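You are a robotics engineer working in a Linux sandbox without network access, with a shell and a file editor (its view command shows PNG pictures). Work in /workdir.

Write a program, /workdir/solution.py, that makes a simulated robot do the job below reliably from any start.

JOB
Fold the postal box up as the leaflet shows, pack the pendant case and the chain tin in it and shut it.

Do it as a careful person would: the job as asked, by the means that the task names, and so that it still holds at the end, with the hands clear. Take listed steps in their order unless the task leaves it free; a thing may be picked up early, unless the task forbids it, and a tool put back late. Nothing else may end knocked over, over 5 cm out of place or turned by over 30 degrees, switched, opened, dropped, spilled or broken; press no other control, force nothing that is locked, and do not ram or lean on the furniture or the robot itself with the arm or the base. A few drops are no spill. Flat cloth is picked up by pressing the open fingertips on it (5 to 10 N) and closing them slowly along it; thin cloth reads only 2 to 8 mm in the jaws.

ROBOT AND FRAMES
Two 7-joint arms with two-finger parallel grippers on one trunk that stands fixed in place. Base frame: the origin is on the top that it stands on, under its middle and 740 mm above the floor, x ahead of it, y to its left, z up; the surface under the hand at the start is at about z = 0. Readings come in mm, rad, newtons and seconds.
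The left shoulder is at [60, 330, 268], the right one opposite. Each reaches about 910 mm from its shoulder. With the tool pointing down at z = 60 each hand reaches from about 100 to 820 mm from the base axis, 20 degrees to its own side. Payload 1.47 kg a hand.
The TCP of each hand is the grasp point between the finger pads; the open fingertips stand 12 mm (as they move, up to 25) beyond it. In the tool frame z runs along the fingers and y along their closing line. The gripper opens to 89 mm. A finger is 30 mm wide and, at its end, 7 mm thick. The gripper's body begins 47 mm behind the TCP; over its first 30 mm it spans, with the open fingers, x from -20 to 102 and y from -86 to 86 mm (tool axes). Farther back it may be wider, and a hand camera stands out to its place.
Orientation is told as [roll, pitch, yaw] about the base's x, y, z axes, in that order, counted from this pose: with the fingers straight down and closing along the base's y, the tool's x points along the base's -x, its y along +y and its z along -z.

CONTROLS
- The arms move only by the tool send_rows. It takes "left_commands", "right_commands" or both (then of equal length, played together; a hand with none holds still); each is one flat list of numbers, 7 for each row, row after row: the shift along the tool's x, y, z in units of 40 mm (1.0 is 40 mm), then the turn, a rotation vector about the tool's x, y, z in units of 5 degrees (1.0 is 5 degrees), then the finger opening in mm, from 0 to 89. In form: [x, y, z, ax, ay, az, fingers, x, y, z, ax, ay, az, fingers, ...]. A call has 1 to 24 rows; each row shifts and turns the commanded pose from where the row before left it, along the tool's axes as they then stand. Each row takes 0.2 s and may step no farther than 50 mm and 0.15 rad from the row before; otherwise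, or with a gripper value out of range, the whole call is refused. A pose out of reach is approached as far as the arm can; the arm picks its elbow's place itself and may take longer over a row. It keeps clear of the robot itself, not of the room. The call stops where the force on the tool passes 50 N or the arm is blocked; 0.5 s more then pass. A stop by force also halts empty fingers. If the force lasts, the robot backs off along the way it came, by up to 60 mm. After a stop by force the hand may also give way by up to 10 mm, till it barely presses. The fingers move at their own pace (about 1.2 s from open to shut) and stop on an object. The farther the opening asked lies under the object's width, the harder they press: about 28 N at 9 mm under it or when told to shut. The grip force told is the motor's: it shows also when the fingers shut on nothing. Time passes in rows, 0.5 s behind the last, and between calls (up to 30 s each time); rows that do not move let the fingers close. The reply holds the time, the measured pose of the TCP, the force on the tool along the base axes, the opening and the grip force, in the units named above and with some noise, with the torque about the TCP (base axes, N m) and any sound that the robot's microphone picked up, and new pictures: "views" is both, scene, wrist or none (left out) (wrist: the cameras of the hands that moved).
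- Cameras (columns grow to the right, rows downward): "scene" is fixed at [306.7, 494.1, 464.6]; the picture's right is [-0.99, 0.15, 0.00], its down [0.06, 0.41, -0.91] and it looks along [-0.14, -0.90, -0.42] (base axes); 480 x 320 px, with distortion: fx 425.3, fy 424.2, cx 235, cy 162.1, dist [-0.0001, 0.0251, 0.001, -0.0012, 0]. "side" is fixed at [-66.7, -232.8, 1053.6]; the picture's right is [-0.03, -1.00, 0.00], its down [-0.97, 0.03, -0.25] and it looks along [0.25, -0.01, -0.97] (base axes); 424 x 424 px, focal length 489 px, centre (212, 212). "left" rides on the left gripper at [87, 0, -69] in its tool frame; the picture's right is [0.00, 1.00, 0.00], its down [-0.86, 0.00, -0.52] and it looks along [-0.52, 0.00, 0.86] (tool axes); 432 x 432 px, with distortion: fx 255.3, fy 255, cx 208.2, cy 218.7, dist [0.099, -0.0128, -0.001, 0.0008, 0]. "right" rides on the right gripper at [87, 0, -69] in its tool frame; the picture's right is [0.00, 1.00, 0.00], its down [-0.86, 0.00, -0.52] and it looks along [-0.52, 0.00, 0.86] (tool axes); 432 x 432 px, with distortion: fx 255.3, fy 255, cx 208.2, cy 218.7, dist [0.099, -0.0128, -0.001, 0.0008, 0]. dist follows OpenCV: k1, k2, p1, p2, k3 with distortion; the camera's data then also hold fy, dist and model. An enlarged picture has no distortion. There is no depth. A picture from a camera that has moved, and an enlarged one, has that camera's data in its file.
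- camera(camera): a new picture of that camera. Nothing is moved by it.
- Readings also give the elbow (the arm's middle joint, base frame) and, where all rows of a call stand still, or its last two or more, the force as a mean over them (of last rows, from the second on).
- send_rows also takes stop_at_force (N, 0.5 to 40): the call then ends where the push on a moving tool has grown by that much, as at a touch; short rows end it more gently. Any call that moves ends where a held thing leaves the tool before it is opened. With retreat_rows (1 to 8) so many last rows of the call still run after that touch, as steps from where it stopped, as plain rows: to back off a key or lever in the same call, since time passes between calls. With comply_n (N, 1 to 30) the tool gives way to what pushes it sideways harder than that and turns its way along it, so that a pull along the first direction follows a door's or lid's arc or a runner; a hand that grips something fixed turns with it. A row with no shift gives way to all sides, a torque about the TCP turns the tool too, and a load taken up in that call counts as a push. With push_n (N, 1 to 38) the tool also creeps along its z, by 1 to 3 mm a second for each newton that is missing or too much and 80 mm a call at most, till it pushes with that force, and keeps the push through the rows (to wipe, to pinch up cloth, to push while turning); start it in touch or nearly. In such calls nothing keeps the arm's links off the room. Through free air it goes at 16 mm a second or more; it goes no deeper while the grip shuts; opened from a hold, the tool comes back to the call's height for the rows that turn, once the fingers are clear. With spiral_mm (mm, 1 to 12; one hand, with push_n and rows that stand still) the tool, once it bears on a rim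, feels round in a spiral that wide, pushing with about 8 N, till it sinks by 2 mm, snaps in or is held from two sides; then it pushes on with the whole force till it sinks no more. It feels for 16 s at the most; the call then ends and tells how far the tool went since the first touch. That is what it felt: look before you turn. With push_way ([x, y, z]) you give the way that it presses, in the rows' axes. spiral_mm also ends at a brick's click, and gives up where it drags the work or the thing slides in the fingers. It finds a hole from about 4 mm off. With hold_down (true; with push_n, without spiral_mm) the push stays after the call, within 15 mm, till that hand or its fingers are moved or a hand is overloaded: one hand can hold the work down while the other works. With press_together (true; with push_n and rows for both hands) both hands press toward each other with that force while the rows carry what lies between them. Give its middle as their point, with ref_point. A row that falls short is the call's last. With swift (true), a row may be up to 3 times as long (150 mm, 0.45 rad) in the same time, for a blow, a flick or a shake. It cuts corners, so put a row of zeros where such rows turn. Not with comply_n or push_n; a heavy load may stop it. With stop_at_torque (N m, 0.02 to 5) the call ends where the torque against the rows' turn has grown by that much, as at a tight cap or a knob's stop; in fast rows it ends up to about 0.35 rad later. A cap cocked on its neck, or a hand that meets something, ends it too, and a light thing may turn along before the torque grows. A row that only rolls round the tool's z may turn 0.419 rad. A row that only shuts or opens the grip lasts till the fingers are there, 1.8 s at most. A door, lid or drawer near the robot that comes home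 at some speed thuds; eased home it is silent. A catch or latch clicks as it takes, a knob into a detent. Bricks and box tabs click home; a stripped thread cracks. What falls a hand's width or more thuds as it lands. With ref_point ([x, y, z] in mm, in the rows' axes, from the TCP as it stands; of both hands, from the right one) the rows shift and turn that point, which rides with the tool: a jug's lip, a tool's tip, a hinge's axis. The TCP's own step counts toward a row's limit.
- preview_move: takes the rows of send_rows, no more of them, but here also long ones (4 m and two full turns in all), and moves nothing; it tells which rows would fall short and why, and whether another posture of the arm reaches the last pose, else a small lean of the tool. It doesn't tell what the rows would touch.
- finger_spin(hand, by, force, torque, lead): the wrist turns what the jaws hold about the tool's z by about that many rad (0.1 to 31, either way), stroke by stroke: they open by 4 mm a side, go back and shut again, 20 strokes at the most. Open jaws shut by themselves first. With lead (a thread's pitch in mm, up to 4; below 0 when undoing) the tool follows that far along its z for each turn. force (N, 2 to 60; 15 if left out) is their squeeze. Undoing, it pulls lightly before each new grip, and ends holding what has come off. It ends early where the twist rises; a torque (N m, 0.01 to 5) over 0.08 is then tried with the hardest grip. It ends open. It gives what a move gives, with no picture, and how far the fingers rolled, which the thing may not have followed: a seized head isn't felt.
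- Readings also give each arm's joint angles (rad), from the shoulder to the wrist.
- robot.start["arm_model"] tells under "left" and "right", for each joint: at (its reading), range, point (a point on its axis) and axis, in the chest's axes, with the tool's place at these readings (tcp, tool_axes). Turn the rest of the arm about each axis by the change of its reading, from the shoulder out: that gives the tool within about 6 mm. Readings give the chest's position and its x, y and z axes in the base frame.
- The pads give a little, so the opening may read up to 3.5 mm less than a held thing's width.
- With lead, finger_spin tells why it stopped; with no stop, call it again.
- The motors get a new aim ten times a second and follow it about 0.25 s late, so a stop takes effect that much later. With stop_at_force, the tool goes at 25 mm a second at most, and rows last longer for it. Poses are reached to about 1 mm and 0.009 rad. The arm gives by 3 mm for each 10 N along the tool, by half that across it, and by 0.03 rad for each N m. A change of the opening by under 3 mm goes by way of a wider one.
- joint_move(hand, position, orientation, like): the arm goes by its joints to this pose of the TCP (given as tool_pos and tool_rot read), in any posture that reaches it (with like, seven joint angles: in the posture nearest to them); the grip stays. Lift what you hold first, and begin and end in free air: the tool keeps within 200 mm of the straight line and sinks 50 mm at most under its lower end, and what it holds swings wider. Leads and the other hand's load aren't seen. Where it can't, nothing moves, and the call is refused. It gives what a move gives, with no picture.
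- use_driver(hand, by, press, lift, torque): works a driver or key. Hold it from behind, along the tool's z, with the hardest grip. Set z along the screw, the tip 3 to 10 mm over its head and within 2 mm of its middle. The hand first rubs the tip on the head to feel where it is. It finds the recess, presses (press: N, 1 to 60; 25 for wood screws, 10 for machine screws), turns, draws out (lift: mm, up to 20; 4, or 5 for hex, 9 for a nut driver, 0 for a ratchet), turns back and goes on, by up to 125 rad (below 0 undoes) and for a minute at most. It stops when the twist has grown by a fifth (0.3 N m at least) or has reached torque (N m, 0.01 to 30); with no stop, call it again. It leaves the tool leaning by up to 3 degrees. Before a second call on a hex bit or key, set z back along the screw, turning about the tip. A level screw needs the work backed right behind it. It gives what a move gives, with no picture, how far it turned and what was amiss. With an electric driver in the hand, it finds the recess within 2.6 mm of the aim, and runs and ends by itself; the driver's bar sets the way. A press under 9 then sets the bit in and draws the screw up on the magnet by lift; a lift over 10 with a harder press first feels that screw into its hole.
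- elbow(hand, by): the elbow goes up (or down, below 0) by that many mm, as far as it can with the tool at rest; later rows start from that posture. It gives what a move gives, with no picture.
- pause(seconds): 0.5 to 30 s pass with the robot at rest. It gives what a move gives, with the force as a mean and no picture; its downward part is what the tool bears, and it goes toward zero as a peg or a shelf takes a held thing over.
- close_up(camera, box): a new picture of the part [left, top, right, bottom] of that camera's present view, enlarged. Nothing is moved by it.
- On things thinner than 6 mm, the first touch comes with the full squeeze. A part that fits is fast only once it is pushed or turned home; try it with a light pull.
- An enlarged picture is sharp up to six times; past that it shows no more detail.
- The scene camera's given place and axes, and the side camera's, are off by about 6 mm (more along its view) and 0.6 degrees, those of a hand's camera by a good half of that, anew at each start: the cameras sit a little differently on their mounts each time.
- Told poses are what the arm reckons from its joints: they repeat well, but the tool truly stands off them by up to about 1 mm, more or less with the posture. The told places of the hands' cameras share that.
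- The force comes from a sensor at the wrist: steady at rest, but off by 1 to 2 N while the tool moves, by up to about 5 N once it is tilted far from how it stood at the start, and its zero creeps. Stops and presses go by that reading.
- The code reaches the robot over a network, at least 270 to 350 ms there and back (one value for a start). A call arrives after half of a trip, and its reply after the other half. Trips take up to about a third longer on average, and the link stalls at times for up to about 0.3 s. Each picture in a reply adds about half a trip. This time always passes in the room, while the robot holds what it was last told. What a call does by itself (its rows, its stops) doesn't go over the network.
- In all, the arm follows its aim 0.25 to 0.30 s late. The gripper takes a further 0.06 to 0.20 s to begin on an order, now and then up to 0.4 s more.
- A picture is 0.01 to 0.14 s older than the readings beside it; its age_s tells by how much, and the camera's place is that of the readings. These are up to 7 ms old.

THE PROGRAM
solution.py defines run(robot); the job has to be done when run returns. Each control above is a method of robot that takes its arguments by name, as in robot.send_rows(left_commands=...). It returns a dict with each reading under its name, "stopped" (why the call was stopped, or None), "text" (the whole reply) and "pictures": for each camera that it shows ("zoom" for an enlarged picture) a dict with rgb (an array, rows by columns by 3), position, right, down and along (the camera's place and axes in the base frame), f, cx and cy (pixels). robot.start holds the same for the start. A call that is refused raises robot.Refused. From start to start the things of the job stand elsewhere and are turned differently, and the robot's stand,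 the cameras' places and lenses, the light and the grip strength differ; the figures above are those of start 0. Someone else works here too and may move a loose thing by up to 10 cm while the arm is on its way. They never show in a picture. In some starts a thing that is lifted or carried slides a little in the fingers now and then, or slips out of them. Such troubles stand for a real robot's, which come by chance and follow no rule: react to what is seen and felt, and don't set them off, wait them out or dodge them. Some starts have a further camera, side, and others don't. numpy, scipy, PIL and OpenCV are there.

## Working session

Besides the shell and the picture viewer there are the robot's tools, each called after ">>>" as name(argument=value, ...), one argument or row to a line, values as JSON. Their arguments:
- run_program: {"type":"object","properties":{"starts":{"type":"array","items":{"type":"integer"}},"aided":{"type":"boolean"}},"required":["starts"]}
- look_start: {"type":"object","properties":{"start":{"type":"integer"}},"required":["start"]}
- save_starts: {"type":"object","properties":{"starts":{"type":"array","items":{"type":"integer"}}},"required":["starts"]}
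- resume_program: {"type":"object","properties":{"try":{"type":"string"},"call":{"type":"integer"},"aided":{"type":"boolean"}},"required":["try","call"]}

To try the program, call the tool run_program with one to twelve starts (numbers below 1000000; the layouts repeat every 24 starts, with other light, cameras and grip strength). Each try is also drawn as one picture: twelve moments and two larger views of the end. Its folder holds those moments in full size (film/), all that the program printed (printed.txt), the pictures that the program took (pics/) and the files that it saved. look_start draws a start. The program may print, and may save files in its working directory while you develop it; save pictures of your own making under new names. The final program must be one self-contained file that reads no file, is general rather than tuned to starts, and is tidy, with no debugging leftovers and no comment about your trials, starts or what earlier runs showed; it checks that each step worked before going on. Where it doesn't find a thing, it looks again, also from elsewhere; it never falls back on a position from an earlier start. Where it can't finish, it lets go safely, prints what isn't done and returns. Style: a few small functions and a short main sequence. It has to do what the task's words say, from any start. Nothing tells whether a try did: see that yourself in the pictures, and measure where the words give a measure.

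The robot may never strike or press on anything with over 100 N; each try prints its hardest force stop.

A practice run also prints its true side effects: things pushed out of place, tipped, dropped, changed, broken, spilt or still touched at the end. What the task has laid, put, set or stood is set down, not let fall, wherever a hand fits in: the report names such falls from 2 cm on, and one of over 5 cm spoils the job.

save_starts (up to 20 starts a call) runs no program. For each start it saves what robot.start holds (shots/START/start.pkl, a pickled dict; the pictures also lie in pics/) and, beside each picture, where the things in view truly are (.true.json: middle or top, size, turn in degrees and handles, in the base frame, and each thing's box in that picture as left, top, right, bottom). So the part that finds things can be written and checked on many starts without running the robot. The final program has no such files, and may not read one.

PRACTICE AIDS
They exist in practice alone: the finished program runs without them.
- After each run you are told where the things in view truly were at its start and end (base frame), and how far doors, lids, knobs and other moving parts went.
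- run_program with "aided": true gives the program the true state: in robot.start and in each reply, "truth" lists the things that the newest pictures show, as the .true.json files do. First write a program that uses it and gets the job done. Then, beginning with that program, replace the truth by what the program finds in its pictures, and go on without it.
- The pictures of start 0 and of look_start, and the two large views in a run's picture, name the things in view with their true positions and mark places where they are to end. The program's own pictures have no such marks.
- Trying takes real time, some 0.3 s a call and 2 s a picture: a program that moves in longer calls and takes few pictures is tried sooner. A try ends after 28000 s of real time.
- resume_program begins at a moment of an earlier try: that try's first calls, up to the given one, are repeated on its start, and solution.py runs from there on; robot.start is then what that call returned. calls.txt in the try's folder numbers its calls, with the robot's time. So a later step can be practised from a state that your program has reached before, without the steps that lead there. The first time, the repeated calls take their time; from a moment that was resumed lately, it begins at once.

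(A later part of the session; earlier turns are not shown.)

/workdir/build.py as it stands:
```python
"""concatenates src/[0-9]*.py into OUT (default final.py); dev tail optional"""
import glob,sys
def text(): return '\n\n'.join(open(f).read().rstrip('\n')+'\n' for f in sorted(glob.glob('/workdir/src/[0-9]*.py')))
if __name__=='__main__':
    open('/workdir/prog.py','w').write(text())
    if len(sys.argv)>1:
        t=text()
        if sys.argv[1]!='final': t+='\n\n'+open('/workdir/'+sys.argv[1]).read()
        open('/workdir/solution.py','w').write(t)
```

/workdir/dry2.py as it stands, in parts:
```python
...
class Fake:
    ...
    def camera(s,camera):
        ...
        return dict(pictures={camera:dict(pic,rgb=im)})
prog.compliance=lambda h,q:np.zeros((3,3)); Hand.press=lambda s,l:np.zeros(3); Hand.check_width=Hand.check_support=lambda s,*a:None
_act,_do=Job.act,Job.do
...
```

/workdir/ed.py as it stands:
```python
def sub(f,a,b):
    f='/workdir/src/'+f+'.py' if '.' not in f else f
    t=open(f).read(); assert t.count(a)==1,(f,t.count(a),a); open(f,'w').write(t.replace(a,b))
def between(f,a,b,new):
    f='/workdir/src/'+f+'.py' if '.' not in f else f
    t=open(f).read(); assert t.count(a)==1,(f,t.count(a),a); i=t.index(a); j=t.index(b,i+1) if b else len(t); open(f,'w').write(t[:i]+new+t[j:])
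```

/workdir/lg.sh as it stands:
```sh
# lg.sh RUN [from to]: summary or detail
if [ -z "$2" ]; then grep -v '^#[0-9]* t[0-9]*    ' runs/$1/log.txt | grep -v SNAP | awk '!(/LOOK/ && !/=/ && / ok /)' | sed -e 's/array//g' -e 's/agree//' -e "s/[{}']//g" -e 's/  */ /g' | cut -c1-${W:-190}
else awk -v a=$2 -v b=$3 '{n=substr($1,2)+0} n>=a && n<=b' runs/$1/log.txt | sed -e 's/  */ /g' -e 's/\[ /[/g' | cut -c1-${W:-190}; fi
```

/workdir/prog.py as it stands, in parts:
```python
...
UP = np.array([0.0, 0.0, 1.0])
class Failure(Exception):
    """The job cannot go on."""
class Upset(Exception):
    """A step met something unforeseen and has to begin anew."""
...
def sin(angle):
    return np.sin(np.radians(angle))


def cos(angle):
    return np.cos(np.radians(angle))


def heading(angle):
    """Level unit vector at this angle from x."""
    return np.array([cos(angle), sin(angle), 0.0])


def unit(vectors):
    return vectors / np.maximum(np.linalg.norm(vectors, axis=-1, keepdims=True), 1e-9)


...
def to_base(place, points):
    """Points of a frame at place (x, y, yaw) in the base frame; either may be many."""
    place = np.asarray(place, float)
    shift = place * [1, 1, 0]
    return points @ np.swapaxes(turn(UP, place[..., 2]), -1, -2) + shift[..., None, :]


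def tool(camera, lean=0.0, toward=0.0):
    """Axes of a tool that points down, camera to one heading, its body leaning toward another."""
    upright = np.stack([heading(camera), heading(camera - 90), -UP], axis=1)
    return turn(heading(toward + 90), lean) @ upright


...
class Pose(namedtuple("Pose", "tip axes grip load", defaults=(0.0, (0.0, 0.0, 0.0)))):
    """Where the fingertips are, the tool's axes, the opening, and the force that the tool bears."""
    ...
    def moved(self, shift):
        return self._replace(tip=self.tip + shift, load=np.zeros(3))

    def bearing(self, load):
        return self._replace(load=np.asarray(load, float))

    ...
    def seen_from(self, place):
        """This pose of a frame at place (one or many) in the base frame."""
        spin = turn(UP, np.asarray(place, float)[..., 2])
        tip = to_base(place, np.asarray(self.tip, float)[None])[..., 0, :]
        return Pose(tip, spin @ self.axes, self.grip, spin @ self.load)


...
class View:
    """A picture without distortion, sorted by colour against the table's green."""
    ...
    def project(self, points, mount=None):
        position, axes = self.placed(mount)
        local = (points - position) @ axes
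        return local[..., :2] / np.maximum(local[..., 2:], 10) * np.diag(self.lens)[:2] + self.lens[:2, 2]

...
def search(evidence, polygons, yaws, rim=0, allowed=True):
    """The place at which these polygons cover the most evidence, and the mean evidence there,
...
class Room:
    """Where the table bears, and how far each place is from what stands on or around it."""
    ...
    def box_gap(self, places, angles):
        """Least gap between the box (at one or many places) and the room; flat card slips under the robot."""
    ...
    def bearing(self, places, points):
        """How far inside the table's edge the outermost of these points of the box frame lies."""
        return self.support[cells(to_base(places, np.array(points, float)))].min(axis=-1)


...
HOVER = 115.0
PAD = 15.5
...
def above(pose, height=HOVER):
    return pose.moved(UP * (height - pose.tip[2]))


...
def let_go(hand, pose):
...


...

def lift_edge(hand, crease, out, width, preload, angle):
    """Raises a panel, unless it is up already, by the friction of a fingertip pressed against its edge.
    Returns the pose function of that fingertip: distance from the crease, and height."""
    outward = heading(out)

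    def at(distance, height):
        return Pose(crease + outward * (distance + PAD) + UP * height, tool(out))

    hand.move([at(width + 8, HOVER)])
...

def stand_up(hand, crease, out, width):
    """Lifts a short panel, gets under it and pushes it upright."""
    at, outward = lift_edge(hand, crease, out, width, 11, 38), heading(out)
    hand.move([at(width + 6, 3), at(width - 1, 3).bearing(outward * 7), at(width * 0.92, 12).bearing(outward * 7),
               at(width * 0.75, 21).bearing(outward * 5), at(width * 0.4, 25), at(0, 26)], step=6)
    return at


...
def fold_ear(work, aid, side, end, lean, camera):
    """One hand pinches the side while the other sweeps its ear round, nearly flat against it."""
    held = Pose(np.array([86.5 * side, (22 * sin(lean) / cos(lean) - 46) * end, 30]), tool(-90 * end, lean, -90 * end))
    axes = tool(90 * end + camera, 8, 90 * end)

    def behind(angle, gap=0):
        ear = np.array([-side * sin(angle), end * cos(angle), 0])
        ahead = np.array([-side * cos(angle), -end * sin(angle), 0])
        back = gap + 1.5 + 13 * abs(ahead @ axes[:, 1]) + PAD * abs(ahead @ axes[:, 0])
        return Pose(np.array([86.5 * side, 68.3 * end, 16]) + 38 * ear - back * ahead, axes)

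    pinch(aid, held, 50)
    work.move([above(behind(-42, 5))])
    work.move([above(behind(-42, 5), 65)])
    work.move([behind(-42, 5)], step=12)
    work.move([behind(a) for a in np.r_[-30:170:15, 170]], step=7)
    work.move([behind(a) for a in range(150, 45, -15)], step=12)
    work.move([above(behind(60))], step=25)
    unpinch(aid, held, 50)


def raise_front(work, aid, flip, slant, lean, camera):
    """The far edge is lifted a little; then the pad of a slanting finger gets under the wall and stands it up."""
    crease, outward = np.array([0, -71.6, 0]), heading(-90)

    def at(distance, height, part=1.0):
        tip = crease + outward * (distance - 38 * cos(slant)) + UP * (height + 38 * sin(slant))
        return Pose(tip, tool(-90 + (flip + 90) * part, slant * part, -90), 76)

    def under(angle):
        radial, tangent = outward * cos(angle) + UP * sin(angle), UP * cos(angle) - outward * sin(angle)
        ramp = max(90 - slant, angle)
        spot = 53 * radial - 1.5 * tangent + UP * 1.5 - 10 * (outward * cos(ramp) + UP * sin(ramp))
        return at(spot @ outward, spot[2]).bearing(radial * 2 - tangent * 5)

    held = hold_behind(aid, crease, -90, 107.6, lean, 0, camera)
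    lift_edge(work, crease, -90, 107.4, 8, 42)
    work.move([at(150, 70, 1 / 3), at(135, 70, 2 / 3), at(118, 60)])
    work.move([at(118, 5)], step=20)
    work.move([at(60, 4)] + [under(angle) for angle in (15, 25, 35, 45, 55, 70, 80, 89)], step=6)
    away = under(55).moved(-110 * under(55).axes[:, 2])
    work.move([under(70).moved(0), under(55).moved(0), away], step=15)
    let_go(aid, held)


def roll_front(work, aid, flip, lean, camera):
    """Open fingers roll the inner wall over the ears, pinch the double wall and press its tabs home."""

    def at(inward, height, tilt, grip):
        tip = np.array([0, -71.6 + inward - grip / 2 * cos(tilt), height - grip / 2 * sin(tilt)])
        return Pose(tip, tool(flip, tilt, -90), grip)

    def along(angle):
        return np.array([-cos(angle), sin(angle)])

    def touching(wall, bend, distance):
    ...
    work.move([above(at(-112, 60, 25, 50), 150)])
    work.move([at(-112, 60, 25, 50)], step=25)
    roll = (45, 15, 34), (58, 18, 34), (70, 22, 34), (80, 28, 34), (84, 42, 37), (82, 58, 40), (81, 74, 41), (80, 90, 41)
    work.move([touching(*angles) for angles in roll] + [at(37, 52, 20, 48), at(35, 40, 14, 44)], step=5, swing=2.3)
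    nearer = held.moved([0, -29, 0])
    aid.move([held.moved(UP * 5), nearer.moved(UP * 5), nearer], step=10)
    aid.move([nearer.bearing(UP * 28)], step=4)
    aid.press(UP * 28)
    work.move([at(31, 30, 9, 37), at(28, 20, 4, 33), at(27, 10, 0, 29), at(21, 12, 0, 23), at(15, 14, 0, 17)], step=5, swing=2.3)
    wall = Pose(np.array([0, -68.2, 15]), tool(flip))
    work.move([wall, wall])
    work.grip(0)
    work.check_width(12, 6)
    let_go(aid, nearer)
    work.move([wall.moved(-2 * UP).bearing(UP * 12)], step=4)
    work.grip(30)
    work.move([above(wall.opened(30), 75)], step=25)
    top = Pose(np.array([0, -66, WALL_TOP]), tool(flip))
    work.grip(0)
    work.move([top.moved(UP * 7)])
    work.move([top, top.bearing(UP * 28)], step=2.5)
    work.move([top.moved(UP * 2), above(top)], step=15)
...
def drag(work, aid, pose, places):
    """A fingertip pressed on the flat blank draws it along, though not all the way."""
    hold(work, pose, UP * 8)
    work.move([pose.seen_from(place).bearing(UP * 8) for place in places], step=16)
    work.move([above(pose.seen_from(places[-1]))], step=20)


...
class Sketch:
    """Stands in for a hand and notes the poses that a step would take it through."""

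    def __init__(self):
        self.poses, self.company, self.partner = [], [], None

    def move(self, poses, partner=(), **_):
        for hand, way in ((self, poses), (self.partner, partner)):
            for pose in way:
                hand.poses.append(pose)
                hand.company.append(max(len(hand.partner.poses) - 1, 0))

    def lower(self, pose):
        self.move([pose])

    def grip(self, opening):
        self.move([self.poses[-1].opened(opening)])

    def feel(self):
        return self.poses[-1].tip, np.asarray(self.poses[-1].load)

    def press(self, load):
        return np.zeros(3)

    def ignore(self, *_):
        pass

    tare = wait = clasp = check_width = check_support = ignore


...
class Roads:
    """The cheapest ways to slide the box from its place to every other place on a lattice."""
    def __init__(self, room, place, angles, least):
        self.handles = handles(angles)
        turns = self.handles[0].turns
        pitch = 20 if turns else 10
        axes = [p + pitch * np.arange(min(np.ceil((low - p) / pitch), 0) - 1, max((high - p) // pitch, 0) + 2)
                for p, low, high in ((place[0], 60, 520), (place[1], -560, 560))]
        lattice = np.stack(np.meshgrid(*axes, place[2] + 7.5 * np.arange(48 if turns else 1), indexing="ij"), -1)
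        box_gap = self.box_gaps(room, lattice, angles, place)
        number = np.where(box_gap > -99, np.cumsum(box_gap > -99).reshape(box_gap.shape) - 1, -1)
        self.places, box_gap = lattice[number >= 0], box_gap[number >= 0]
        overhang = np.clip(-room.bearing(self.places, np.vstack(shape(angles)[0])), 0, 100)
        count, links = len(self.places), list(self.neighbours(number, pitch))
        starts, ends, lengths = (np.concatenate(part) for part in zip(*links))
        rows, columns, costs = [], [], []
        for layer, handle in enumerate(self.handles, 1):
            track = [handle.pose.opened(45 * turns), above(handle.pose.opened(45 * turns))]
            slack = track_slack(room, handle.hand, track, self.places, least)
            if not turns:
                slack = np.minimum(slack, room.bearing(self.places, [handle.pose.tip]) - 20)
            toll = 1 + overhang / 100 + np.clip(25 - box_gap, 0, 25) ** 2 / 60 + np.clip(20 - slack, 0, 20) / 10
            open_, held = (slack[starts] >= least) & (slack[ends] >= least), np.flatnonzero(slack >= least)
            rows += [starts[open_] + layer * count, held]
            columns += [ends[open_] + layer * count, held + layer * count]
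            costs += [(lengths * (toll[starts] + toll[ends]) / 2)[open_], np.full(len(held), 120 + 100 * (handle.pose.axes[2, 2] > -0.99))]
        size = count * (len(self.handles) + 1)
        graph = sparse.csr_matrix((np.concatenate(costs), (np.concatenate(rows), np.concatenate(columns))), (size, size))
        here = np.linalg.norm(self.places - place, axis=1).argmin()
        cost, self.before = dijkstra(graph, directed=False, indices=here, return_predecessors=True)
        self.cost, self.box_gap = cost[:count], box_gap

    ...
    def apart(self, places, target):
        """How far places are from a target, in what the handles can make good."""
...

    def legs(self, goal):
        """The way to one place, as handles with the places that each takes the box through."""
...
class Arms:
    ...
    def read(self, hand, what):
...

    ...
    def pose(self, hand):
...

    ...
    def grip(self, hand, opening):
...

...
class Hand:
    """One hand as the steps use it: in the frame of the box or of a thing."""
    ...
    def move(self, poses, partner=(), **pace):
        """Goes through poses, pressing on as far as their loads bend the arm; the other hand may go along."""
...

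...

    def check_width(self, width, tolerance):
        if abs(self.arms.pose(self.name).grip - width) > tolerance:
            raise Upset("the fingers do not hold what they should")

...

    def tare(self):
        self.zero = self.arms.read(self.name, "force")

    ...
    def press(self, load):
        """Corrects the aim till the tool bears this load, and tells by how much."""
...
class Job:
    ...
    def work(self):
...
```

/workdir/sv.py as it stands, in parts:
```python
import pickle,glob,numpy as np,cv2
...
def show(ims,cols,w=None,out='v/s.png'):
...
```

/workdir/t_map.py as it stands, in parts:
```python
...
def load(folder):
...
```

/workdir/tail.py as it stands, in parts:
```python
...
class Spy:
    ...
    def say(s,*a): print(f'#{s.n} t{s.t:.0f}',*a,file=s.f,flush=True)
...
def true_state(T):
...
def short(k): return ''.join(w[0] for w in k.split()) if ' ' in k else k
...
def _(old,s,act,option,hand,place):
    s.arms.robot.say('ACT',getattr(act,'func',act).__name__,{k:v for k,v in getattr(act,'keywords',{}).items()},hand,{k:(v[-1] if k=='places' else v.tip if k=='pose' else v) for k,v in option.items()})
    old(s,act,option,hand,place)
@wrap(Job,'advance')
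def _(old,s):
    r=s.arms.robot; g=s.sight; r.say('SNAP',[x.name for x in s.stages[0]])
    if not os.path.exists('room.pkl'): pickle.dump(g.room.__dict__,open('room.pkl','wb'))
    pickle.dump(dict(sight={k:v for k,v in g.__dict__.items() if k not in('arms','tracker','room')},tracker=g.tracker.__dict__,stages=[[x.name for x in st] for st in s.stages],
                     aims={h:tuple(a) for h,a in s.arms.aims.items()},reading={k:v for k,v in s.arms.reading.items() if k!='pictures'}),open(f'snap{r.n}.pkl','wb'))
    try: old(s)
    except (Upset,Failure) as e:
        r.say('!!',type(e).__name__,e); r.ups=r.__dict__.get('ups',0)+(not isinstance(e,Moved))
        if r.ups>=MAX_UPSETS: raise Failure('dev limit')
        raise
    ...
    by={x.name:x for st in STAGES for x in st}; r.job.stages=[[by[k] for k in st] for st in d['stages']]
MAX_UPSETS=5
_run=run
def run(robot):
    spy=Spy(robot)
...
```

```bash
cd /workdir; python3 - <<'E'
import re,glob
for f in sorted(glob.glob('runs/03[67]_*/log.txt')):
    L=open(f).read().splitlines()
    idx=[i for i,l in enumerate(L) if 'ACT roll_front' in l]
    i=idx[0]; h=L[i].split()[5][0]
    look=[l for l in L[:i] if 'LOOK' in l][-1]
    err=re.search(r'err \[(.*?)\]',look).group(1)
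    prev=[l for l in L[:i] if 'fw=' in l][-1]; prev=prev[prev.index('fw='):]
    out=[]
    for l in L[i+1:i+24]:
        m=re.search(r'se %s \[(.*?)\] F\[(.*?)\] g([\d.]+)'%h,l)
        if '!!' in l: out.append('!!'); break
        if m:
            p=[float(x) for x in m.group(1).split()]; F=[float(x) for x in m.group(2).split()]
            if p[2]<20 and len(out)<4: out.append(f'({p[0]:.0f},{p[1]:.1f},{p[2]:.0f} F{F[0]:.0f},{F[1]:.0f},{F[2]:.0f} g{m.group(3)})')
    print(f[5:-8].replace('start',''),h,L[i][-4:-1],' '.join(err.split()),prev,*out)
E
grep -h -m3 -i 'grasp\|grip' runs/037_start2/calls.txt | cut -c1-200; sed -n 266,268p runs/037_start2/calls.txt | cut -c1-300
```

```text
036_1 l 180 0.7 0.1 -0.1 fw=42/43 wt=13/10 iw=0/1 (-0,-62.9,12 F-5,7,-1 g23.3) (0,-66.3,13 F-3,4,2 g17.8) (0,-66.9,13 F-1,2,2 g16.3) (-0,-68.4,13 F2,1,18 g9.2)
036_14 r : 0 1.2 -0.1 -0.3 fw=43/43 wt=10/6 iw=-0/6 (0,-68.3,15 F-1,-3,20 g9.2) (-0,-68.7,15 F0,0,0 g30.4)
036_17 l 180 -0.7 1.7 -0.2 fw=42/43 wt=12/10 iw=1/1 (-1,-64.1,14 F-1,3,2 g22.4) (-1,-66.3,14 F-2,4,2 g18.5) (-1,-67.0,14 F-2,3,3 g17.2) (-0,-68.2,15 F2,-0,6 g9.1)
036_19 r : 0 1.1 -3.7 -0.4 fw=42/43 wt=10/10 iw=1/1 (0,-68.6,14 F-3,-4,22 g9.3) (0,-68.8,14 F-0,0,0 g30.4)
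036_3 l : 0 0.4 -0. 0.1 fw=39/41 wt=11/6 iw=0/1 (0,-62.4,12 F-4,7,0 g22.1) (0,-65.6,13 F-2,6,1 g16.9) (0,-68.9,14 F-1,-2,-1 g9.1) (0,-68.6,13 F4,0,18 g9.1)
036_7 l 180 0.4 2. -0. fw=42/44 wt=14/15 iw=5/4 (-1,-63.9,13 F-3,0,-0 g23.2) (-1,-66.6,13 F0,2,-0 g18.0) (-1,-67.2,13 F-0,2,-0 g17.2) (-0,-68.0,14 F2,-4,19 g15.6)
037_0 r : 0 0.8 -0. -0.2 fw=42/43 wt=12/10 iw=-1/2 (0,-68.0,14 F-3,-0,20 g9.2) (0,-68.0,14 F0,0,-1 g30.3)
037_10 r : 0 0.1 -0.4 -0.2 fw=42/42 wt=11/11 iw=1/1 (-0,-68.1,15 F-1,-1,14 g9.3) (-1,-68.3,15 F-0,0,0 g30.4)
037_11 l : 0 -1.1 1.4 -0.2 fw=43/43 wt=12/9 iw=0/1 (-1,-63.5,13 F-2,3,2 g23.7) (-0,-65.7,13 F-4,4,3 g19.5) (-0,-68.1,14 F-1,-0,3 g14.4) (0,-68.3,14 F2,2,21 g9.3)
037_13 l : 0 -0.1 0.8 -0.1 fw=45/43 wt=0/8 iw=2/1 (-0,-63.0,12 F-2,2,-2 g23.9) (-0,-63.9,12 F-4,7,1 g22.0) (-0,-65.0,12 F-4,5,-0 g20.8) !!
037_15 r : 0 -0.3 -0.5 -0.3 fw=39/42 wt=12/10 iw=3/1 !!
037_2 l 180 1.7 2.2 0.3 fw=52/44 wt=0/9 iw=0/1 (-2,-64.3,15 F-2,0,3 g23.2) (-2,-64.8,15 F-3,2,0 g22.0) (-2,-64.9,15 F-3,2,-0 g22.0) !!
037_3 l : 0 0.9 0. 0. fw=38/41 wt=0/2 iw=10/1 (-0,-62.4,12 F-5,6,1 g22.9) (0,-66.2,14 F-1,2,0 g15.1) (0,-68.8,14 F-0,-2,0 g9.1) (-0,-68.6,14 F3,1,18 g9.1)
037_4 l : 0 -0.6 2.6 0. fw=42/43 wt=10/10 iw=2/1 (-1,-65.1,14 F-4,1,1 g23.1) (-1,-65.5,14 F-5,7,0 g22.5) (-1,-65.8,14 F-5,7,0 g22.5) !!
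037_5 l : 0 0.8 0. -0.1 fw=34/48 wt=0/-8 iw=0/-62 (0,-65.7,13 F-0,0,-0 g16.8) (0,-68.4,14 F0,0,0 g0.0) (0,-68.4,14 F0,0,0 g0.0) !!
037_6 l 180 -1.1 0.5 0.3 fw=45/42 wt=0/8 iw=0/1 (-0,-63.6,13 F-4,6,-2 g22.7) (0,-66.4,14 F-2,5,1 g17.6) (0,-66.8,14 F-2,4,1 g16.5) (-0,-68.7,14 F0,-1,16 g9.2)
037_8 l 180 -1.9 1.9 -0.3 fw=40/43 wt=10/8 iw=2/1 (-1,-64.3,14 F-3,1,4 g22.9) (-0,-65.9,14 F-2,8,5 g20.5) (-0,-66.1,14 F-2,7,5 g20.1) !!
037_9 r : 0 1.2 0.2 -0.2 fw=41/43 wt=13/10 iw=0/1 (0,-68.1,15 F-0,0,19 g9.2) (-0,-68.1,14 F0,0,0 g30.5)
266 565.9 s send_rows
267 567.1 s send_rows
268 569.1 s send_rows
```

```bash
cd /workdir; for r in 037_start15 037_start9; do n=$(grep -m1 'ACT roll_front' runs/$r/log.txt | cut -d' ' -f1 | tr -d '#'); echo == $r;  ./lg.sh $r $((n+8)) $((n+22)) | sed -e 's/se l \[[^]]*\] F\[[^]]*\] g0.0 e[0-9]*//' | grep ' r \['| cut -c1-130; done; ./lg.sh 037_start15 | grep -A3 'ACT raise_front' | cut -c1-150;  n=$(grep -m1 'ACT raise_front' runs/037_start5/log.txt | cut -d' ' -f1 | tr -d '#'); ./lg.sh 037_start5 $n $((n+19)) | cut -c1-120
```

```text
== 037_start15
#270 t532  r [0.4 -56.2 41.9] F[-0.4 -1. 3.5] g44.1 e2 
#271 t534  r [0.4 -56.7 36.9] F[-0.7 -0.5 4.1] g44.1 e2 
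#275 t542  r [1.4 -62.3 15. ] F[2.8 1.7 0.7] g22.0 e3 
#276 t543  r [1.1 -63. 15.3] F[3.2 6.8 -1.6] g20.3 e5 
#277 t544  r [1.1 -63.2 15.3] F[2.8 5.9 -1. ] g19.9 e5 
#278 t546  r [1. -63.1 17.7] F[-0.3 0.8 1.2] g44.8 e5 
#279 t549  r [0.5 -63.5 114.3] F[0.2 -0.3 -0.4] g44.5 e1 
#284 t556 jo r [-0.3 -206.1 148.9] F[0.5 0.3 -0.6] g44.5 e1 
== 037_start9
#253 t521  r [0.4 -55.9 42.1] F[1.5 0.9 3.7] g44.8 e2 
#254 t523  r [0.4 -56.6 36.6] F[0.4 0.6 4.6] g44.8 e2 
#257 t530  r [1.2 -62.6 13.3] F[3.7 4.3 -2.3] g22.8 e3 
#258 t532  r [0.8 -66.4 15.1] F[3. 2.6 1.3] g15.5 e2 
#259 t533  r [0.9 -67.3 14.8] F[2.3 2.2 2.7] g14.0 e1 
#260 t535  r [-0.3 -68. 14.7] F[-0.4 -0.5 6. ] g9.2 e1 
#262 t538 se r [0.2 -68.1 14.6] F[-0.4 0. 18.7] g9.2 e10 
#263 t540 se r [-0.1 -68.1 14.5] F[0.4 0.5 0.4] g30.5 e10 
#264 t541 se r [-0.7 -69.1 74.1] F[0.3 0.3 0.3] g30.5 e1 
#265 t544 se r [-0.6 -69. 74.5] F[0.2 0.5 0.8] g0.0 e1 
#266 t545 se r [0.1 -66.1 60.6] F[0.4 0.5 0.8] g0.0 e1 
#267 t548 se r [0.2 -65.9 53.1] F[1.4 1.7 25.4] g0.0 e18 HEARD click, click
#200 t403 ACT raise_front right lean: 27, camera: 0, flip: 0, slant: 35
#219 t439 LOOK 2 ok [320.8 197.5 366.9] err [0.4 0.2 0.1] 162 5 fw=0/0 wt=0/-0 iw=1/0
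#225 t448 LOOK 2 ok [320.7 196.4 366.7] err [ 0.1 -0.8 -0.2] 105 0 fw=0/0 wt=0/-0 iw=-0/0
#230 t454 LOOK 4 ok [320.5 196.6 366.7] err [-0. -0.6 -0.2] 180 1 fw=0/0 wt=0/-0 iw=0/0
--
#238 t469 ACT raise_front right lean: 27, camera: 0, flip: 0, slant: 35
#257 t505 LOOK 2 ok [320.5 197.1 366.7] err [-0.4 -0.6 -0.2] 161 2 fw=39/42 wt=12/10 iw=3/1
#262 t511 ACT roll_front right lean: 27, camera: 0, flip: 0
#277 t544 !! Upset the fingers do not hold what they should
#179 t351 LOOK 2 ok [210.9 226.3 125.2] err [-1. 2.5 0. ] agree 97 11 
#179 t351 ACT raise_front {} left {'lean': 35, 'camera': 0, 'flip': 0, 'slant': 35}
#180 t353 se r [-0.4 36.1 114.7] F[1.5 -2.3 0.7] g0.0 e1 
#181 t355 se r [0.8 35.8 19.6] F[1.6 -2.4 0.9] g0.0 e1 
#182 t357 se r [-0.1 36.2 11.1] F[-0.3 2.7 26.3] g0.0 e16 
#183 t358 se r [-0.1 36.2 11.1] F[1.9 1.6 33. ] g0.0 e21 
#184 t360 se l [0.4 -202.7 115.2] F[-0.4 0.1 0.1] g0.0 e0 r [-0.1 36.2 11.1] F[1.8 1.8 32.9] g0.0 e21 
#185 t361 se l [-0.1 -202.3 9.6] F[-0.3 -0. -0.1] g0.0 e0 r [-0.2 36.1 11.1] F[1.8 1.7 32.6] g0.0 e21 
#186 t363 se l [0.7 -202. -0.1] F[0.3 -0.8 4.4] g0.0 e2 r [-0.2 36.1 11.1] F[1.8 1.5 32.7] g0.0 e21 
#187 t365 se l [0.4 -196.4 0.2] F[2. -10.7 1.9] g0.0 e7 r [-0.2 36.1 11.1] F[2. 1.6 32.8] g0.0 e21 
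#188 t366 se l [0.3 -196.4 0.2] F[0.2 -9.1 2. ] g0.0 e7 r [-0.2 36.1 11.1] F[1.9 1.6 32.9] g0.0 e21 
#189 t369 se l [0.9 -202.7 59.5] F[-0.1 0.6 0. ] g0.0 e1 r [-0.1 36.2 11.1] F[1.8 1.8 32.7] g0.0 e21 
#190 t373 se l [0. -159.3 81.6] F[-0.3 -0.5 -0.1] g75.6 e1 r [-0.1 36.1 11.1] F[1.8 1.5 32.7] g0.0 e21 
#191 t374 se l [0.3 -159. 26.2] F[-0.3 -0.2 -0.3] g75.6 e1 r [-0.1 36.1 11.1] F[1.5 2. 33.2] g0.0 e21 
#192 t380 se l [-0.3 -53.6 63.3] F[-0.1 -7.4 -4.8] g77.6 e4 r [-0. 40.3 14.3] F[-3.2 10.1 42.6] g0.0 e24 
#193 t382 se l [-0.2 -43.5 64.9] F[0.4 -7.5 -4.8] g77.6 e4 r [-0.1 40.4 15.3] F[-4. 10.8 44.6] g0.0 e25 
#194 t385 se l [0.4 -130.3 147.9] F[0.2 -0.1 0.1] g75.9 e1 r [-0. 39.3 10.8] F[0.1 6.3 35. ] g0.0 e21 
#195 t386 se r [-0.4 36.6 23. ] F[1.7 -2.2 0.4] g0.0 e1 
#196 t388 se r [-0.2 93.9 105.4] F[1.8 -2.1 0.6] g0.0 e1 
```

```bash
cd /workdir; ./lg.sh 037_start15 204 215 | sed -e 's/ l \[[^]]*\] F\[[^]]*\] g0.0 e[0-9]*//' | cut -c1-90; ./lg.sh 037_start15 243 253 | sed -e 's/ l \[[^]]*\] F\[[^]]*\] g0.0 e[0-9]*//' | cut -c1-90; for s in 0 3 6 9 10 11; do ./lg.sh 037_start$s | grep -B1 '!!' | cut -c1-170; done; grep -B6 '!!' runs/037_start6/log.txt | grep ' se ' | sed 's/  */ /g' | cut -c1-150
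```

```text
#204 t410 se 
#205 t411 se r [0.4 -202.1 115.5] F[0.3 -0.3 -0.2] g0.0 e1 
#206 t413 se r [0.1 -202.4 10.3] F[0.1 -0.2 -0.2] g0.0 e0 
#207 t415 se r [-1. -202.7 -0.1] F[0.2 -0.7 4.9] g0.0 e3 
#208 t417 se r [-0.2 -193.4 -0.3] F[-0.1 -6.1 1.8] g0.0 e3 
#209 t420 se r [0.4 -199.4 60.3] F[-0.1 0.1 -0.4] g0.0 e1 
#210 t424 se r [0. -158.3 81.5] F[0.2 -0.3 -1.1] g76.0 e0 
#211 t426 se r [0.5 -159.3 26.7] F[0.4 -0.1 -0.9] g76.0 e1 
#212 t431 se r [-0.7 -50.4 64.8] F[0.2 -0.5 -0.8] g76.0 e1 
#213 t433 se r [-1.2 -40.3 66. ] F[0.3 -0.3 -1.3] g76.0 e0 
#214 t436 se r [0.1 -130.1 147.9] F[0.1 -0.3 -1.2] g76.0 e1 
#215 t438 se 
#243 t478 se r [0.4 -202.8 10.4] F[0.5 -0.1 0. ] g0.0 e1 
#244 t479 se r [-0.4 -203.1 -0.3] F[-0.4 0.1 3.5] g0.0 e3 
#245 t482 se r [-0.6 -193.3 0. ] F[0.4 -5.6 2.8] g0.0 e3 
#246 t483 se r [-0.6 -193.2 0.1] F[0.4 -8.1 2.3] g0.0 e4 
#247 t486 se r [0.2 -199.3 60. ] F[0.1 -0. -0.4] g0.0 e0 
#248 t490 se r [0.4 -158.3 81.5] F[0.1 -0.1 -1.2] g75.6 e0 
#249 t491 se r [0.8 -158.9 26.8] F[-0. -0.1 -0.8] g75.6 e1 
#250 t497 se r [0.1 -51.3 65.5] F[1.3 -3.3 -0.1] g76.4 e2 
#251 t498 se r [0.1 -41.3 66.8] F[0.9 -2.8 0.4] g76.4 e2 
#252 t502 se r [0.2 -130. 148. ] F[0.2 0.1 -0.9] g76.0 e1 
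#253 t503 se 
#71 t117 ACT drag left pose: ([ 0., 190., 3.]), places: ([-66.1, 49.4, -0. ])
#76 t127 !! Upset stopped in row 8 (left hand): the force on the tool passed its limit at 50 N (the readings are from after the stop); the commanded pose is now the measu
--
#314 t595 ACT fold_ear side: -1, end: -1 left lean: 15, camera: 30
#322 t613 !! Upset stopped in row 19 (left hand): the force on the tool passed its limit at 50 N (the readings are from after the stop); the commanded pose is now the mea
#72 t120 se l [ 0.3 190.2 114.7] F[ 0.2 0.2 -0.1] g0.0 e0 
#73 t122 se l [ 0.1 190.3 10.8] F[0.4 0.3 0.1] g0.0 e0 
#74 t123 se l [ 0.2 190.5 2.9] F[1.2 1.2 4.4] g0.0 e3 
#75 t124 se l [ 0.2 190.5 2.8] F[1.3 0. 9.2] g0.0 e5 
#76 t127 se l [-45. 222.8 2.8] F[ 0.2 -0.3 1.5] g0.0 e26 STOP stopped in row 8 (left hand): the force on the tool passed its limit at 50 N (the readin
#317 t601 se r [-86.2 41.1 31.6] F[ 0. -0.1 -0.6] g50.5 e1 
#318 t604 se r [-86.4 40.7 29.7] F[ 0.4 -0.3 -0.5] g2.7 e1 
#319 t605 se l [-130.2 -79.6 115.1] F[-0.1 -0.4 -0.2] g0.0 e0 
#320 t606 se l [-130.1 -79.6 64.5] F[-0.1 -0.1 0.2] g0.0 e1 
#321 t608 se l [-143.1 -87.7 37.7] F[-2.1 -2.8 40.3] g0.0 e26 
#322 t613 se l [ -68.1 -114.7 34.3] F[-0.2 -0.7 3.7] g0.0 e61 STOP stopped in row 19 (left hand): the force on the tool passed its limit at 50 N (the 
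```

```bash
cd /workdir; ./lg.sh 037_start6 | sed -n '1,200p' | grep -E 'ACT|=|FAIL' | cut -c1-130 | sed -n '1,34p'; python3 - <<'E'
import pickle,glob
h=open('runs/037_start6/looks.pkl','rb')
while 1:
    try: l=pickle.load(h)
    except EOFError: break
    if 'true' in l and 150<l['n']<335: print(l['n'],[ (k,round(l['angles'].get(k,0)),l['true'][1].get(k)) for k in('left side','left front ear')])
E
```

```text
#16 t36 ACT drag left pose: ([ 0., 190., 3.]), places: ([-79.6, -8.6, 0. ])
#27 t52 ACT drag left pose: ([ 0., 190., 3.]), places: ([-80.2, -1.5, 0. ])
#38 t68 ACT drag left pose: ([ 0., 190., 3.]), places: ([-79.9, 5.7, 0. ])
#49 t84 ACT drag left pose: ([ 0., 190., 3.]), places: ([-70.9, 41.8, 0. ])
#60 t101 ACT drag left pose: ([ 0., 190., 3.]), places: ([-68.8, 45.1, 0. ])
#71 t117 ACT drag left pose: ([ 0., 190., 3.]), places: ([-66.1, 49.4, -0. ])
#79 t130 LOOK 2 FAIL [175.8 344.4 -67.4] err [nan nan nan] 
#87 t150 ACT drag left pose: ([ 0., 190., 3.]), places: ([25.6, 75.8, 0. ])
#97 t165 ACT drag left pose: ([ 0., 190., 3.]), places: ([ 8. , 18.3, -0. ])
#108 t179 ACT drag left pose: ([ 0., 190., 3.]), places: ([4.1, 9.1, 0. ])
#122 t202 ACT fold_side side: 1 right lean: 32, toward: 0, distance: 108, camera: 0, along: 0
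#142 t247 LOOK 2 ok [263.6 389. -65.7] err [-0. 0. 0.2] 185 11 rs=91/93 rfe=-38/-37 rbe=-37/-37
#146 t254 ACT fold_side side: -1 left lean: 20, toward: 0, distance: 108, camera: 0, along: 35
#164 t298 LOOK 2 ok [264.1 389.4 -66. ] err [-0.2 0.4 0. ] 243 1 ls=89/92 lfe=-31/-33 lbe=-32/-33
#168 t320 ACT slide left pose: ([86.5, 0. , 30. ]), places: ([ 45.7, -43.1, 59.9])
#177 t337 LOOK 2 FAIL [264.8 388.8 -65.9] err [nan nan nan] 
#185 t352 ACT slide left pose: ([86.5, 0. , 30. ]), places: ([-36.2, -26.2, 0. ])
#199 t378 ACT fold_ear side: 1, end: -1 right lean: 25, camera: 30
#215 t407 LOOK 2 ok [248.4 325.2 -9.5] err [0.2 0. 0.1] 132 30 rfe=79/88 ls=81/92 lfe=-34/-73
#220 t415 ACT fold_ear side: 1, end: 1 left lean: 15, camera: 0
#236 t445 LOOK 2 ok [253.4 324. -9.2] err [ 1.4 -0.3 0.5] 138 9 rbe=85/85
#241 t463 ACT slide left pose: ([86.5, 0. , 30. ]), places: ([ 22.9, -139.6, 45.2])
#255 t489 ACT slide right pose: ([-86.5, 0. , 30. ]), places: ([-36.6, 50.9, 90. ])
#271 t519 LOOK 2 FAIL [196.8 203.1 124.9] err [nan nan nan] 
#279 t534 ACT fold_ear side: -1, end: 1 right lean: 15, camera: -60
#295 t561 LOOK 2 FAIL [196.8 202.5 125.2] err [nan nan nan] lfe=-34/-73 lbe=-34/89
#301 t569 LOOK 2 ok [196.7 203.1 125. ] err [-0.6 -0.9 0.1] 107 6 lfe=-34/-73 lbe=85/89
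#306 t578 LOOK 2 FAIL [196.7 203.1 125. ] err [nan nan nan] 
#314 t595 ACT fold_ear side: -1, end: -1 left lean: 15, camera: 30
#328 t619 LOOK 2 ok [186.7 199.7 126.2] err [-1. -0.2 -0.1] 77 22 lfe=0/4
#332 t625 ACT fold_ear side: -1, end: -1 left lean: 15, camera: 60
#348 t654 LOOK 2 ok [189.1 198.8 125.6] err [-0.9 -0.8 0.1] 84 5 rs=103/90 lfe=85/84
#353 t663 ACT raise_front left lean: 27, camera: 0, flip: 0, slant: 35
#373 t703 LOOK 2 ok [186.7 196.9 125.5] err [-0.5 1.9 0.1] 161 10 fw=45/42 wt=0/8 iw=0/1
164 [('left side', 89, 92.2), ('left front ear', -31, -33.1)]
168 [('left side', 92, 92.2), ('left front ear', -34, -33.1)]
177 [('left side', 92, 92.1), ('left front ear', -34, -77.1)]
181 [('left side', 89, 92.1), ('left front ear', -34, -77.1)]
185 [('left side', 87, 92.1), ('left front ear', -35, -77.1)]
194 [('left side', 85, 92.0), ('left front ear', -34, -75.8)]
199 [('left side', 86, 92.0), ('left front ear', -34, None)]
215 [('left side', 81, 91.8), ('left front ear', -34, -73.3)]
220 [('left side', 84, 91.8), ('left front ear', -34, -73.3)]
236 [('left side', 84, 91.7), ('left front ear', -34, None)]
241 [('left side', 86, 91.7), ('left front ear', -34, -73.3)]
250 [('left side', 87, 91.1), ('left front ear', -34, -73.3)]
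255 [('left side', 91, 91.1), ('left front ear', -34, -73.3)]
265 [('left side', 91, 89.7), ('left front ear', -34, -73.3)]
271 [('left side', 91, 89.7), ('left front ear', -34, -73.3)]
276 [('left side', 91, 89.7), ('left front ear', -34, -73.3)]
295 [('left side', 91, 89.8), ('left front ear', -34, -73.3)]
301 [('left side', 91, 89.8), ('left front ear', -34, -73.3)]
306 [('left side', 91, 89.8), ('left front ear', -34, -73.3)]
311 [('left side', 91, 89.8), ('left front ear', -34, -73.3)]
328 [('left side', 93, 89.2), ('left front ear', 0, 3.8)]
332 [('left side', 92, 89.2), ('left front ear', 0, 3.8)]
```

```bash
cd /workdir; ./lg.sh 037_start6 165 182 | cut -c1-170; python3 - <<'E'
import sys,pickle,numpy as np
sys.path.insert(0,'.')
from prog import *
d=pickle.load(open('runs/037_start6/snap164.pkl','rb')); s=d['sight']
room=Room.__new__(Room); room.__dict__.update(pickle.load(open('runs/037_start6/room.pkl','rb')))
R=Roads(room,s['place'],s['angles'],8)
p=s['place']; tgt=np.r_[to_base(p,np.array([[45.7,-43.1,0]]))[0,:2],p[2]+60]
g=np.argmin(R.apart(R.places,tgt))
for h,pl in R.legs(g):
    print(h.hand,h.pose.tip)
    for q in pl: print(np.round(q),round(float(room.box_gap(q,s['angles'])),1))
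E
```

```text
#165 t315 jo r [418.6 -264.5 249.6] F[-0.4 0.5 -0.1] g0.0 e0 
#166 t320 jo l [86.2 -0.4 113.8] F[0.3 0.5 0. ] g0.0 e1 
#168 t320 LOOK 2 ok [264.8 388.8 -65.9] err [0.6 0.7 0.2] agree 94 5 
#168 t320 ACT slide {} left {'pose': array([86.5, 0. , 30. ]), 'places': array([45.7, -43.1, 59.9])}
#169 t324 se l [86.3 -0.2 114.4] F[0.3 0.5 0. ] g44.3 e1 
#170 t325 se l [86.6 0. 65.2] F[0.5 0.3 0.7] g44.3 e0 
#171 t327 se l [86.4 -0.3 30.7] F[0.4 0.4 -0.2] g44.3 e0 
#172 t329 se l [86.5 -0.3 29.7] F[0.3 0.4 0.2] g2.7 e0 
#173 t334 se l [92.7 41.2 34.4] F[3. 15.1 0.1] g5.1 e10 
#174 t336 se l [89. 31.5 31. ] F[0.3 0.5 0.2] g44.8 e0 
#175 t337 se l [88.7 31.1 114.6] F[0.4 0.5 -0.2] g44.8 e1 
#177 t337 LOOK 2 FAIL [264.8 388.8 -65.9] err [nan nan nan] agree 
#178 t342 jo l [45.5 -42.9 232.3] F[0.1 0.5 -0.1] g44.8 e0 
#179 t344 se l [45.5 -42.8 240.3] F[0.2 0.4 0.1] g79.9 e0 
#181 t344 LOOK 2 ok [290.5 345. -9.6] err [1.3 0.7 0.1] agree 150 35 
#182 t349 se l [-43. -22.7 232.3] F[0.3 0.1 0.2] g44.8 e0 
left [86.5  0.  30. ]
[264. 389. -66.] 14.0
[264. 369. -59.] 19.5
[264. 389. -51.] 18.4
[284. 389. -44.] 17.0
[304. 369. -36.] 18.3
[304. 349. -36.] 17.6
[284. 329. -29.] 18.4
[264. 329. -21.] 22.3
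[264. 329. -14.] 31.0
[244. 329.  -6.] 30.0
```

```bash
cd /workdir; cat t_map.py | head -30; python3 - <<'E'
import sys,pickle,numpy as np,cv2
sys.path.insert(0,'.')
from prog import *
import sv
h=open('runs/037_start6/looks.pkl','rb'); ims=[]
while 1:
    try: l=pickle.load(h)
    except EOFError: break
    if 'true' in l and l['n'] in (168,177,181,185):
        for cam,p,tab in l['raw']:
            if cam!='left': continue
            p=dict(p,rgb=cv2.imdecode(p['png'],1)); v=View(cam,p,tab,np.zeros(6))
            im=np.clip(cv2.undistort(p['rgb'],v.lens,np.array(p['dist'])).astype(float)*1.3,0,255).astype(np.uint8)
            for z,c in((0,(255,0,0)),(50,(0,255,255))):
                P=np.array([[60,330,z]+62*heading(a) for a in range(0,360,10)])
                cv2.polylines(im,[v.project(P).astype(np.int32)],True,c,1)
            ims.append(im)
sv.show(ims,2)
E
```

```text
import pickle,sys,glob
from prog import *
from sv import show
def load(folder):
    out=[]; f=open(folder+'/looks.pkl','rb')
    while True:
        try: out.append(pickle.load(f))
        except EOFError: return out
def views_of(l,mounts=np.zeros(12)):
    return [View(c,{**p,'rgb':cv2.imdecode(p['png'],1)},t,mounts.reshape(2,6)[HANDS.index(c)]) for c,p,t in l['raw']]
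def pics(l): return [cv2.imdecode(p['png'],1) for c,p,t in l['raw']]
def room_of(folder):
    r=Room.__new__(Room); r.__dict__.update(pickle.load(open(folder+'/room.pkl','rb'))); return r
def room_pic(r):
    im=np.zeros(GRID.shape[:2]+(3,),np.uint8); im[r.support>0]=(40,140,60); im[r.fixed[0][1]<0]=(230,200,0); im[r.fixed[1][1]<0]=(220,40,40); im[r.loose[0][1]<0]=(160,110,50); im[fixture_gap(GRID)<0]=255
    for x in range(-400,760,100): im[int((x+400)/4),::4]=128
    for y in range(-900,900,100): im[::4,int((y+900)/4)]=128
    return np.ascontiguousarray(im[::-1,::-1])
if __name__=='__main__':
    folder=glob.glob('runs/'+sys.argv[1])[0]; L=load(folder)
    show(pics(L[0])+[room_pic(room_of(folder))],4,330)
```

View /workdir/v/s.png

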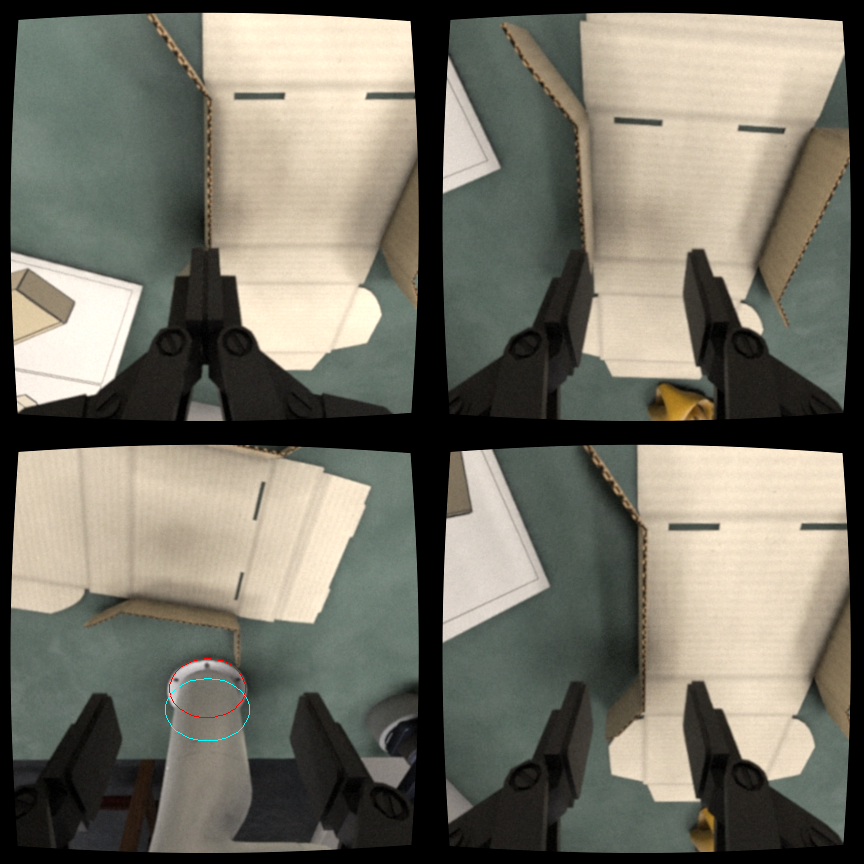

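```bash
cd /workdir; export OMP_NUM_THREADS=1 OPENBLAS_NUM_THREADS=1; python3 - <<'E'
from ed import *
between('5_steps','def lift_edge(','def stand_up','''def lift_edge(hand, crease, out, width, preload, angle, sag=0.0):
    """Raises a panel, unless it is up already, by the friction of a fingertip pressed against its edge;
    a panel that bends gets shorter by `sag` mm a degree. Returns the pose function of that fingertip:
    distance from the crease, and height."""
    outward = heading(out)

    def at(distance, height):
        return Pose(crease + outward * (distance + PAD) + UP * height, tool(out))

    def lifting(a):
        radial, tangent = outward * cos(a) + UP * sin(a), UP * cos(a) - outward * sin(a)
        reach = width - sag * a
        return at(reach * cos(a) + 1.5 * sin(a), table + reach * sin(a)).moved(extra).bearing(radial * preload - tangent * 210 / width)

    hand.move([at(width + 8, HOVER)])
    for _ in range(3):
        hand.move([at(width + 8, 10)], step=25)
        hand.tare()
        hand.move([at(width + 8, 0).bearing(UP * 5)], step=4)
        tip, force = hand.feel()
        table, load = tip[2] - (force[2] < 1.5), UP * 2.5 + outward * preload
        hand.move([at(width + 4, table).bearing(UP * 2.5), at(width, table).bearing(UP * 2.5 + outward * 1.5),
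                   at(width, table).bearing(load)], step=4)
        extra = hand.press(load + outward)
        error, _, ridden = (hand.feel()[0] - at(width, table).tip) @ tool(out) * [1, 1, -1]
        if error > 7 or table > 2.5 or ridden > 2:
            raise Upset("the fingertip missed the edge")
        if error < -7:
            hand.move([at(width + 6, 3)], step=8)
            return at
        hand.move([lifting(a) for a in np.linspace(0, angle, 9)[1:]], step=max(6, width / 10))
        carried = np.linalg.norm(hand.feel()[1]) > 2.5
        crease = crease + outward * error
        hand.move([at(width * cos(angle) + 7, width * sin(angle) - 4), at(width + 6, width * sin(angle) - 12)], step=12)
        if carried:
            return at
        preload += 1.5
    raise Upset("the edge slips off the fingertip")


''')
sub('5_steps','lift_edge(work, crease, -90, 107.4, 8, 42)','lift_edge(work, crease, -90, 107.4, 8, 42, sag=0.06)')
between('5_steps','    work.move([at(31, 30, 9, 37)','    let_go(aid, nearer)','''    work.move([at(31, 30, 9, 37), at(28, 20, 4, 33), at(27, 9, 0, 29)], step=5, swing=2.3)
    wall = Pose(np.array([0, -68.2, 16]), tool(flip))
    for _ in range(4):
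        work.move([wall.moved([0, 6, -6]), wall.bearing([0, 5, -9])], step=1.6)
        if work.width() < 12:
            break
        work.grip(work.width() + 5)
        work.move([at(work.width() - 3, 9, 0, work.width())], step=5)
    work.move([wall], step=4)
    work.grip(0)
    work.check_width(12, 6)
''')
sub('5_steps','''    """Open fingers roll the inner wall over the ears, pinch the double wall and press its tabs home."""''','''    """Open fingers roll the inner wall over the ears, pinch the double wall and press its tabs home.
    The pinch strokes upward, which eases the tabs over the floor."""''')
sub('5_steps','''    work.move([above(behind(-42, 5))])
    work.move([above(behind(-42, 5), 65)])
    work.move([behind(-42, 5)], step=12)
    work.move([behind(a) for a in np.r_[-30:170:15, 170]], step=7)''','''    work.move([above(behind(-95))])
    work.move([above(behind(-95), 65)])
    work.move([behind(-95)], step=12)
    work.check_free()
    work.move([behind(a) for a in np.r_[-75, -55, -30:170:15, 170]], step=7)''')
sub('5_steps','''    work.move([pose.seen_from(place).bearing(UP * 8) for place in places], step=16)''','''    work.move([pose.seen_from(place).bearing(UP * 8 - 4 * unit(places[-1])) for place in places], step=12)''')
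sub('6_plan','check_width = check_support = ignore','check_width = check_support = check_free = ignore')
sub('6_plan','''    def feel(self):''','''    def width(self):
        return self.poses[-1].grip

    def feel(self):''')
sub('6_plan','np.clip(25 - box_gap, 0, 25) ** 2 / 60','np.clip(35 - box_gap, 0, 35) ** 2 / 70')
sub('7_drive','''    def check_width(self, width, tolerance):
        if abs(self.arms.pose(self.name).grip - width) > tolerance:''','''    def width(self):
        return self.arms.pose(self.name).grip

    def check_width(self, width, tolerance):
        if abs(self.width() - width) > tolerance:''')
sub('7_drive','''    def tare(self):''','''    def check_free(self):
        if np.linalg.norm(self.arms.read(self.name, "force")) > 12:
            raise Upset("a finger came down on something")

    def tare(self):''')
sub('dry2.py','Hand.check_width=Hand.check_support=lambda s,*a:None','Hand.check_width=Hand.check_support=lambda s,*a:None; Hand.feel=lambda s,f=Hand.feel:(f(s)[0],np.array([0,0,3.]))')
sub('tail.py','''            return r
        return call''','''            if name=='send_rows' and s.aided and s.__dict__.get('acting') in TRACE:
                T={}
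                for c in ('scene','left','right'):
                    for t in s._r.camera(camera=c).get('truth',[]): T[t['name'].replace('postal box ','')]=t
                A=true_state(T)[1]; s.say('      TR',*[f'{short(k)}={A[k]:.0f}' for k in TRACE[s.acting] if k in A])
            return r
        return call''')
sub('tail.py','''    old(s,act,option,hand,place)
''','''    s.arms.robot.acting=getattr(act,'func',act).__name__
    try: old(s,act,option,hand,place)
    finally: s.arms.robot.acting=None
''')
sub('tail.py','''    if not os.path.exists('room.pkl')''','''    if s.stages[0][0].name in STOP_AT: raise Failure('dev stop')
    if not os.path.exists('room.pkl')''')
sub('tail.py','MAX_UPSETS=5','MAX_UPSETS=5\nTRACE={}\nSTOP_AT=()')
E
python3 build.py tail.py; timeout 570 python3 dry2.py 4 5; grep -n SNAP runs/037_start{2,4,13,15}/log.txt | grep -m8 "inner wall" | cut -c1-70 | awk -F: '!s[$1]++'
```

```text
4: cpu 89 sim 802 calls 443 Dr Dr Sl Sl Sl Sl Sr
5: cpu 90 sim 797 calls 431 Sl Sl Sl Sl Sl
runs/037_start2/log.txt:226:#239 t506 SNAP ['inner wall']
runs/037_start4/log.txt:209:#220 t449 SNAP ['inner wall']
```

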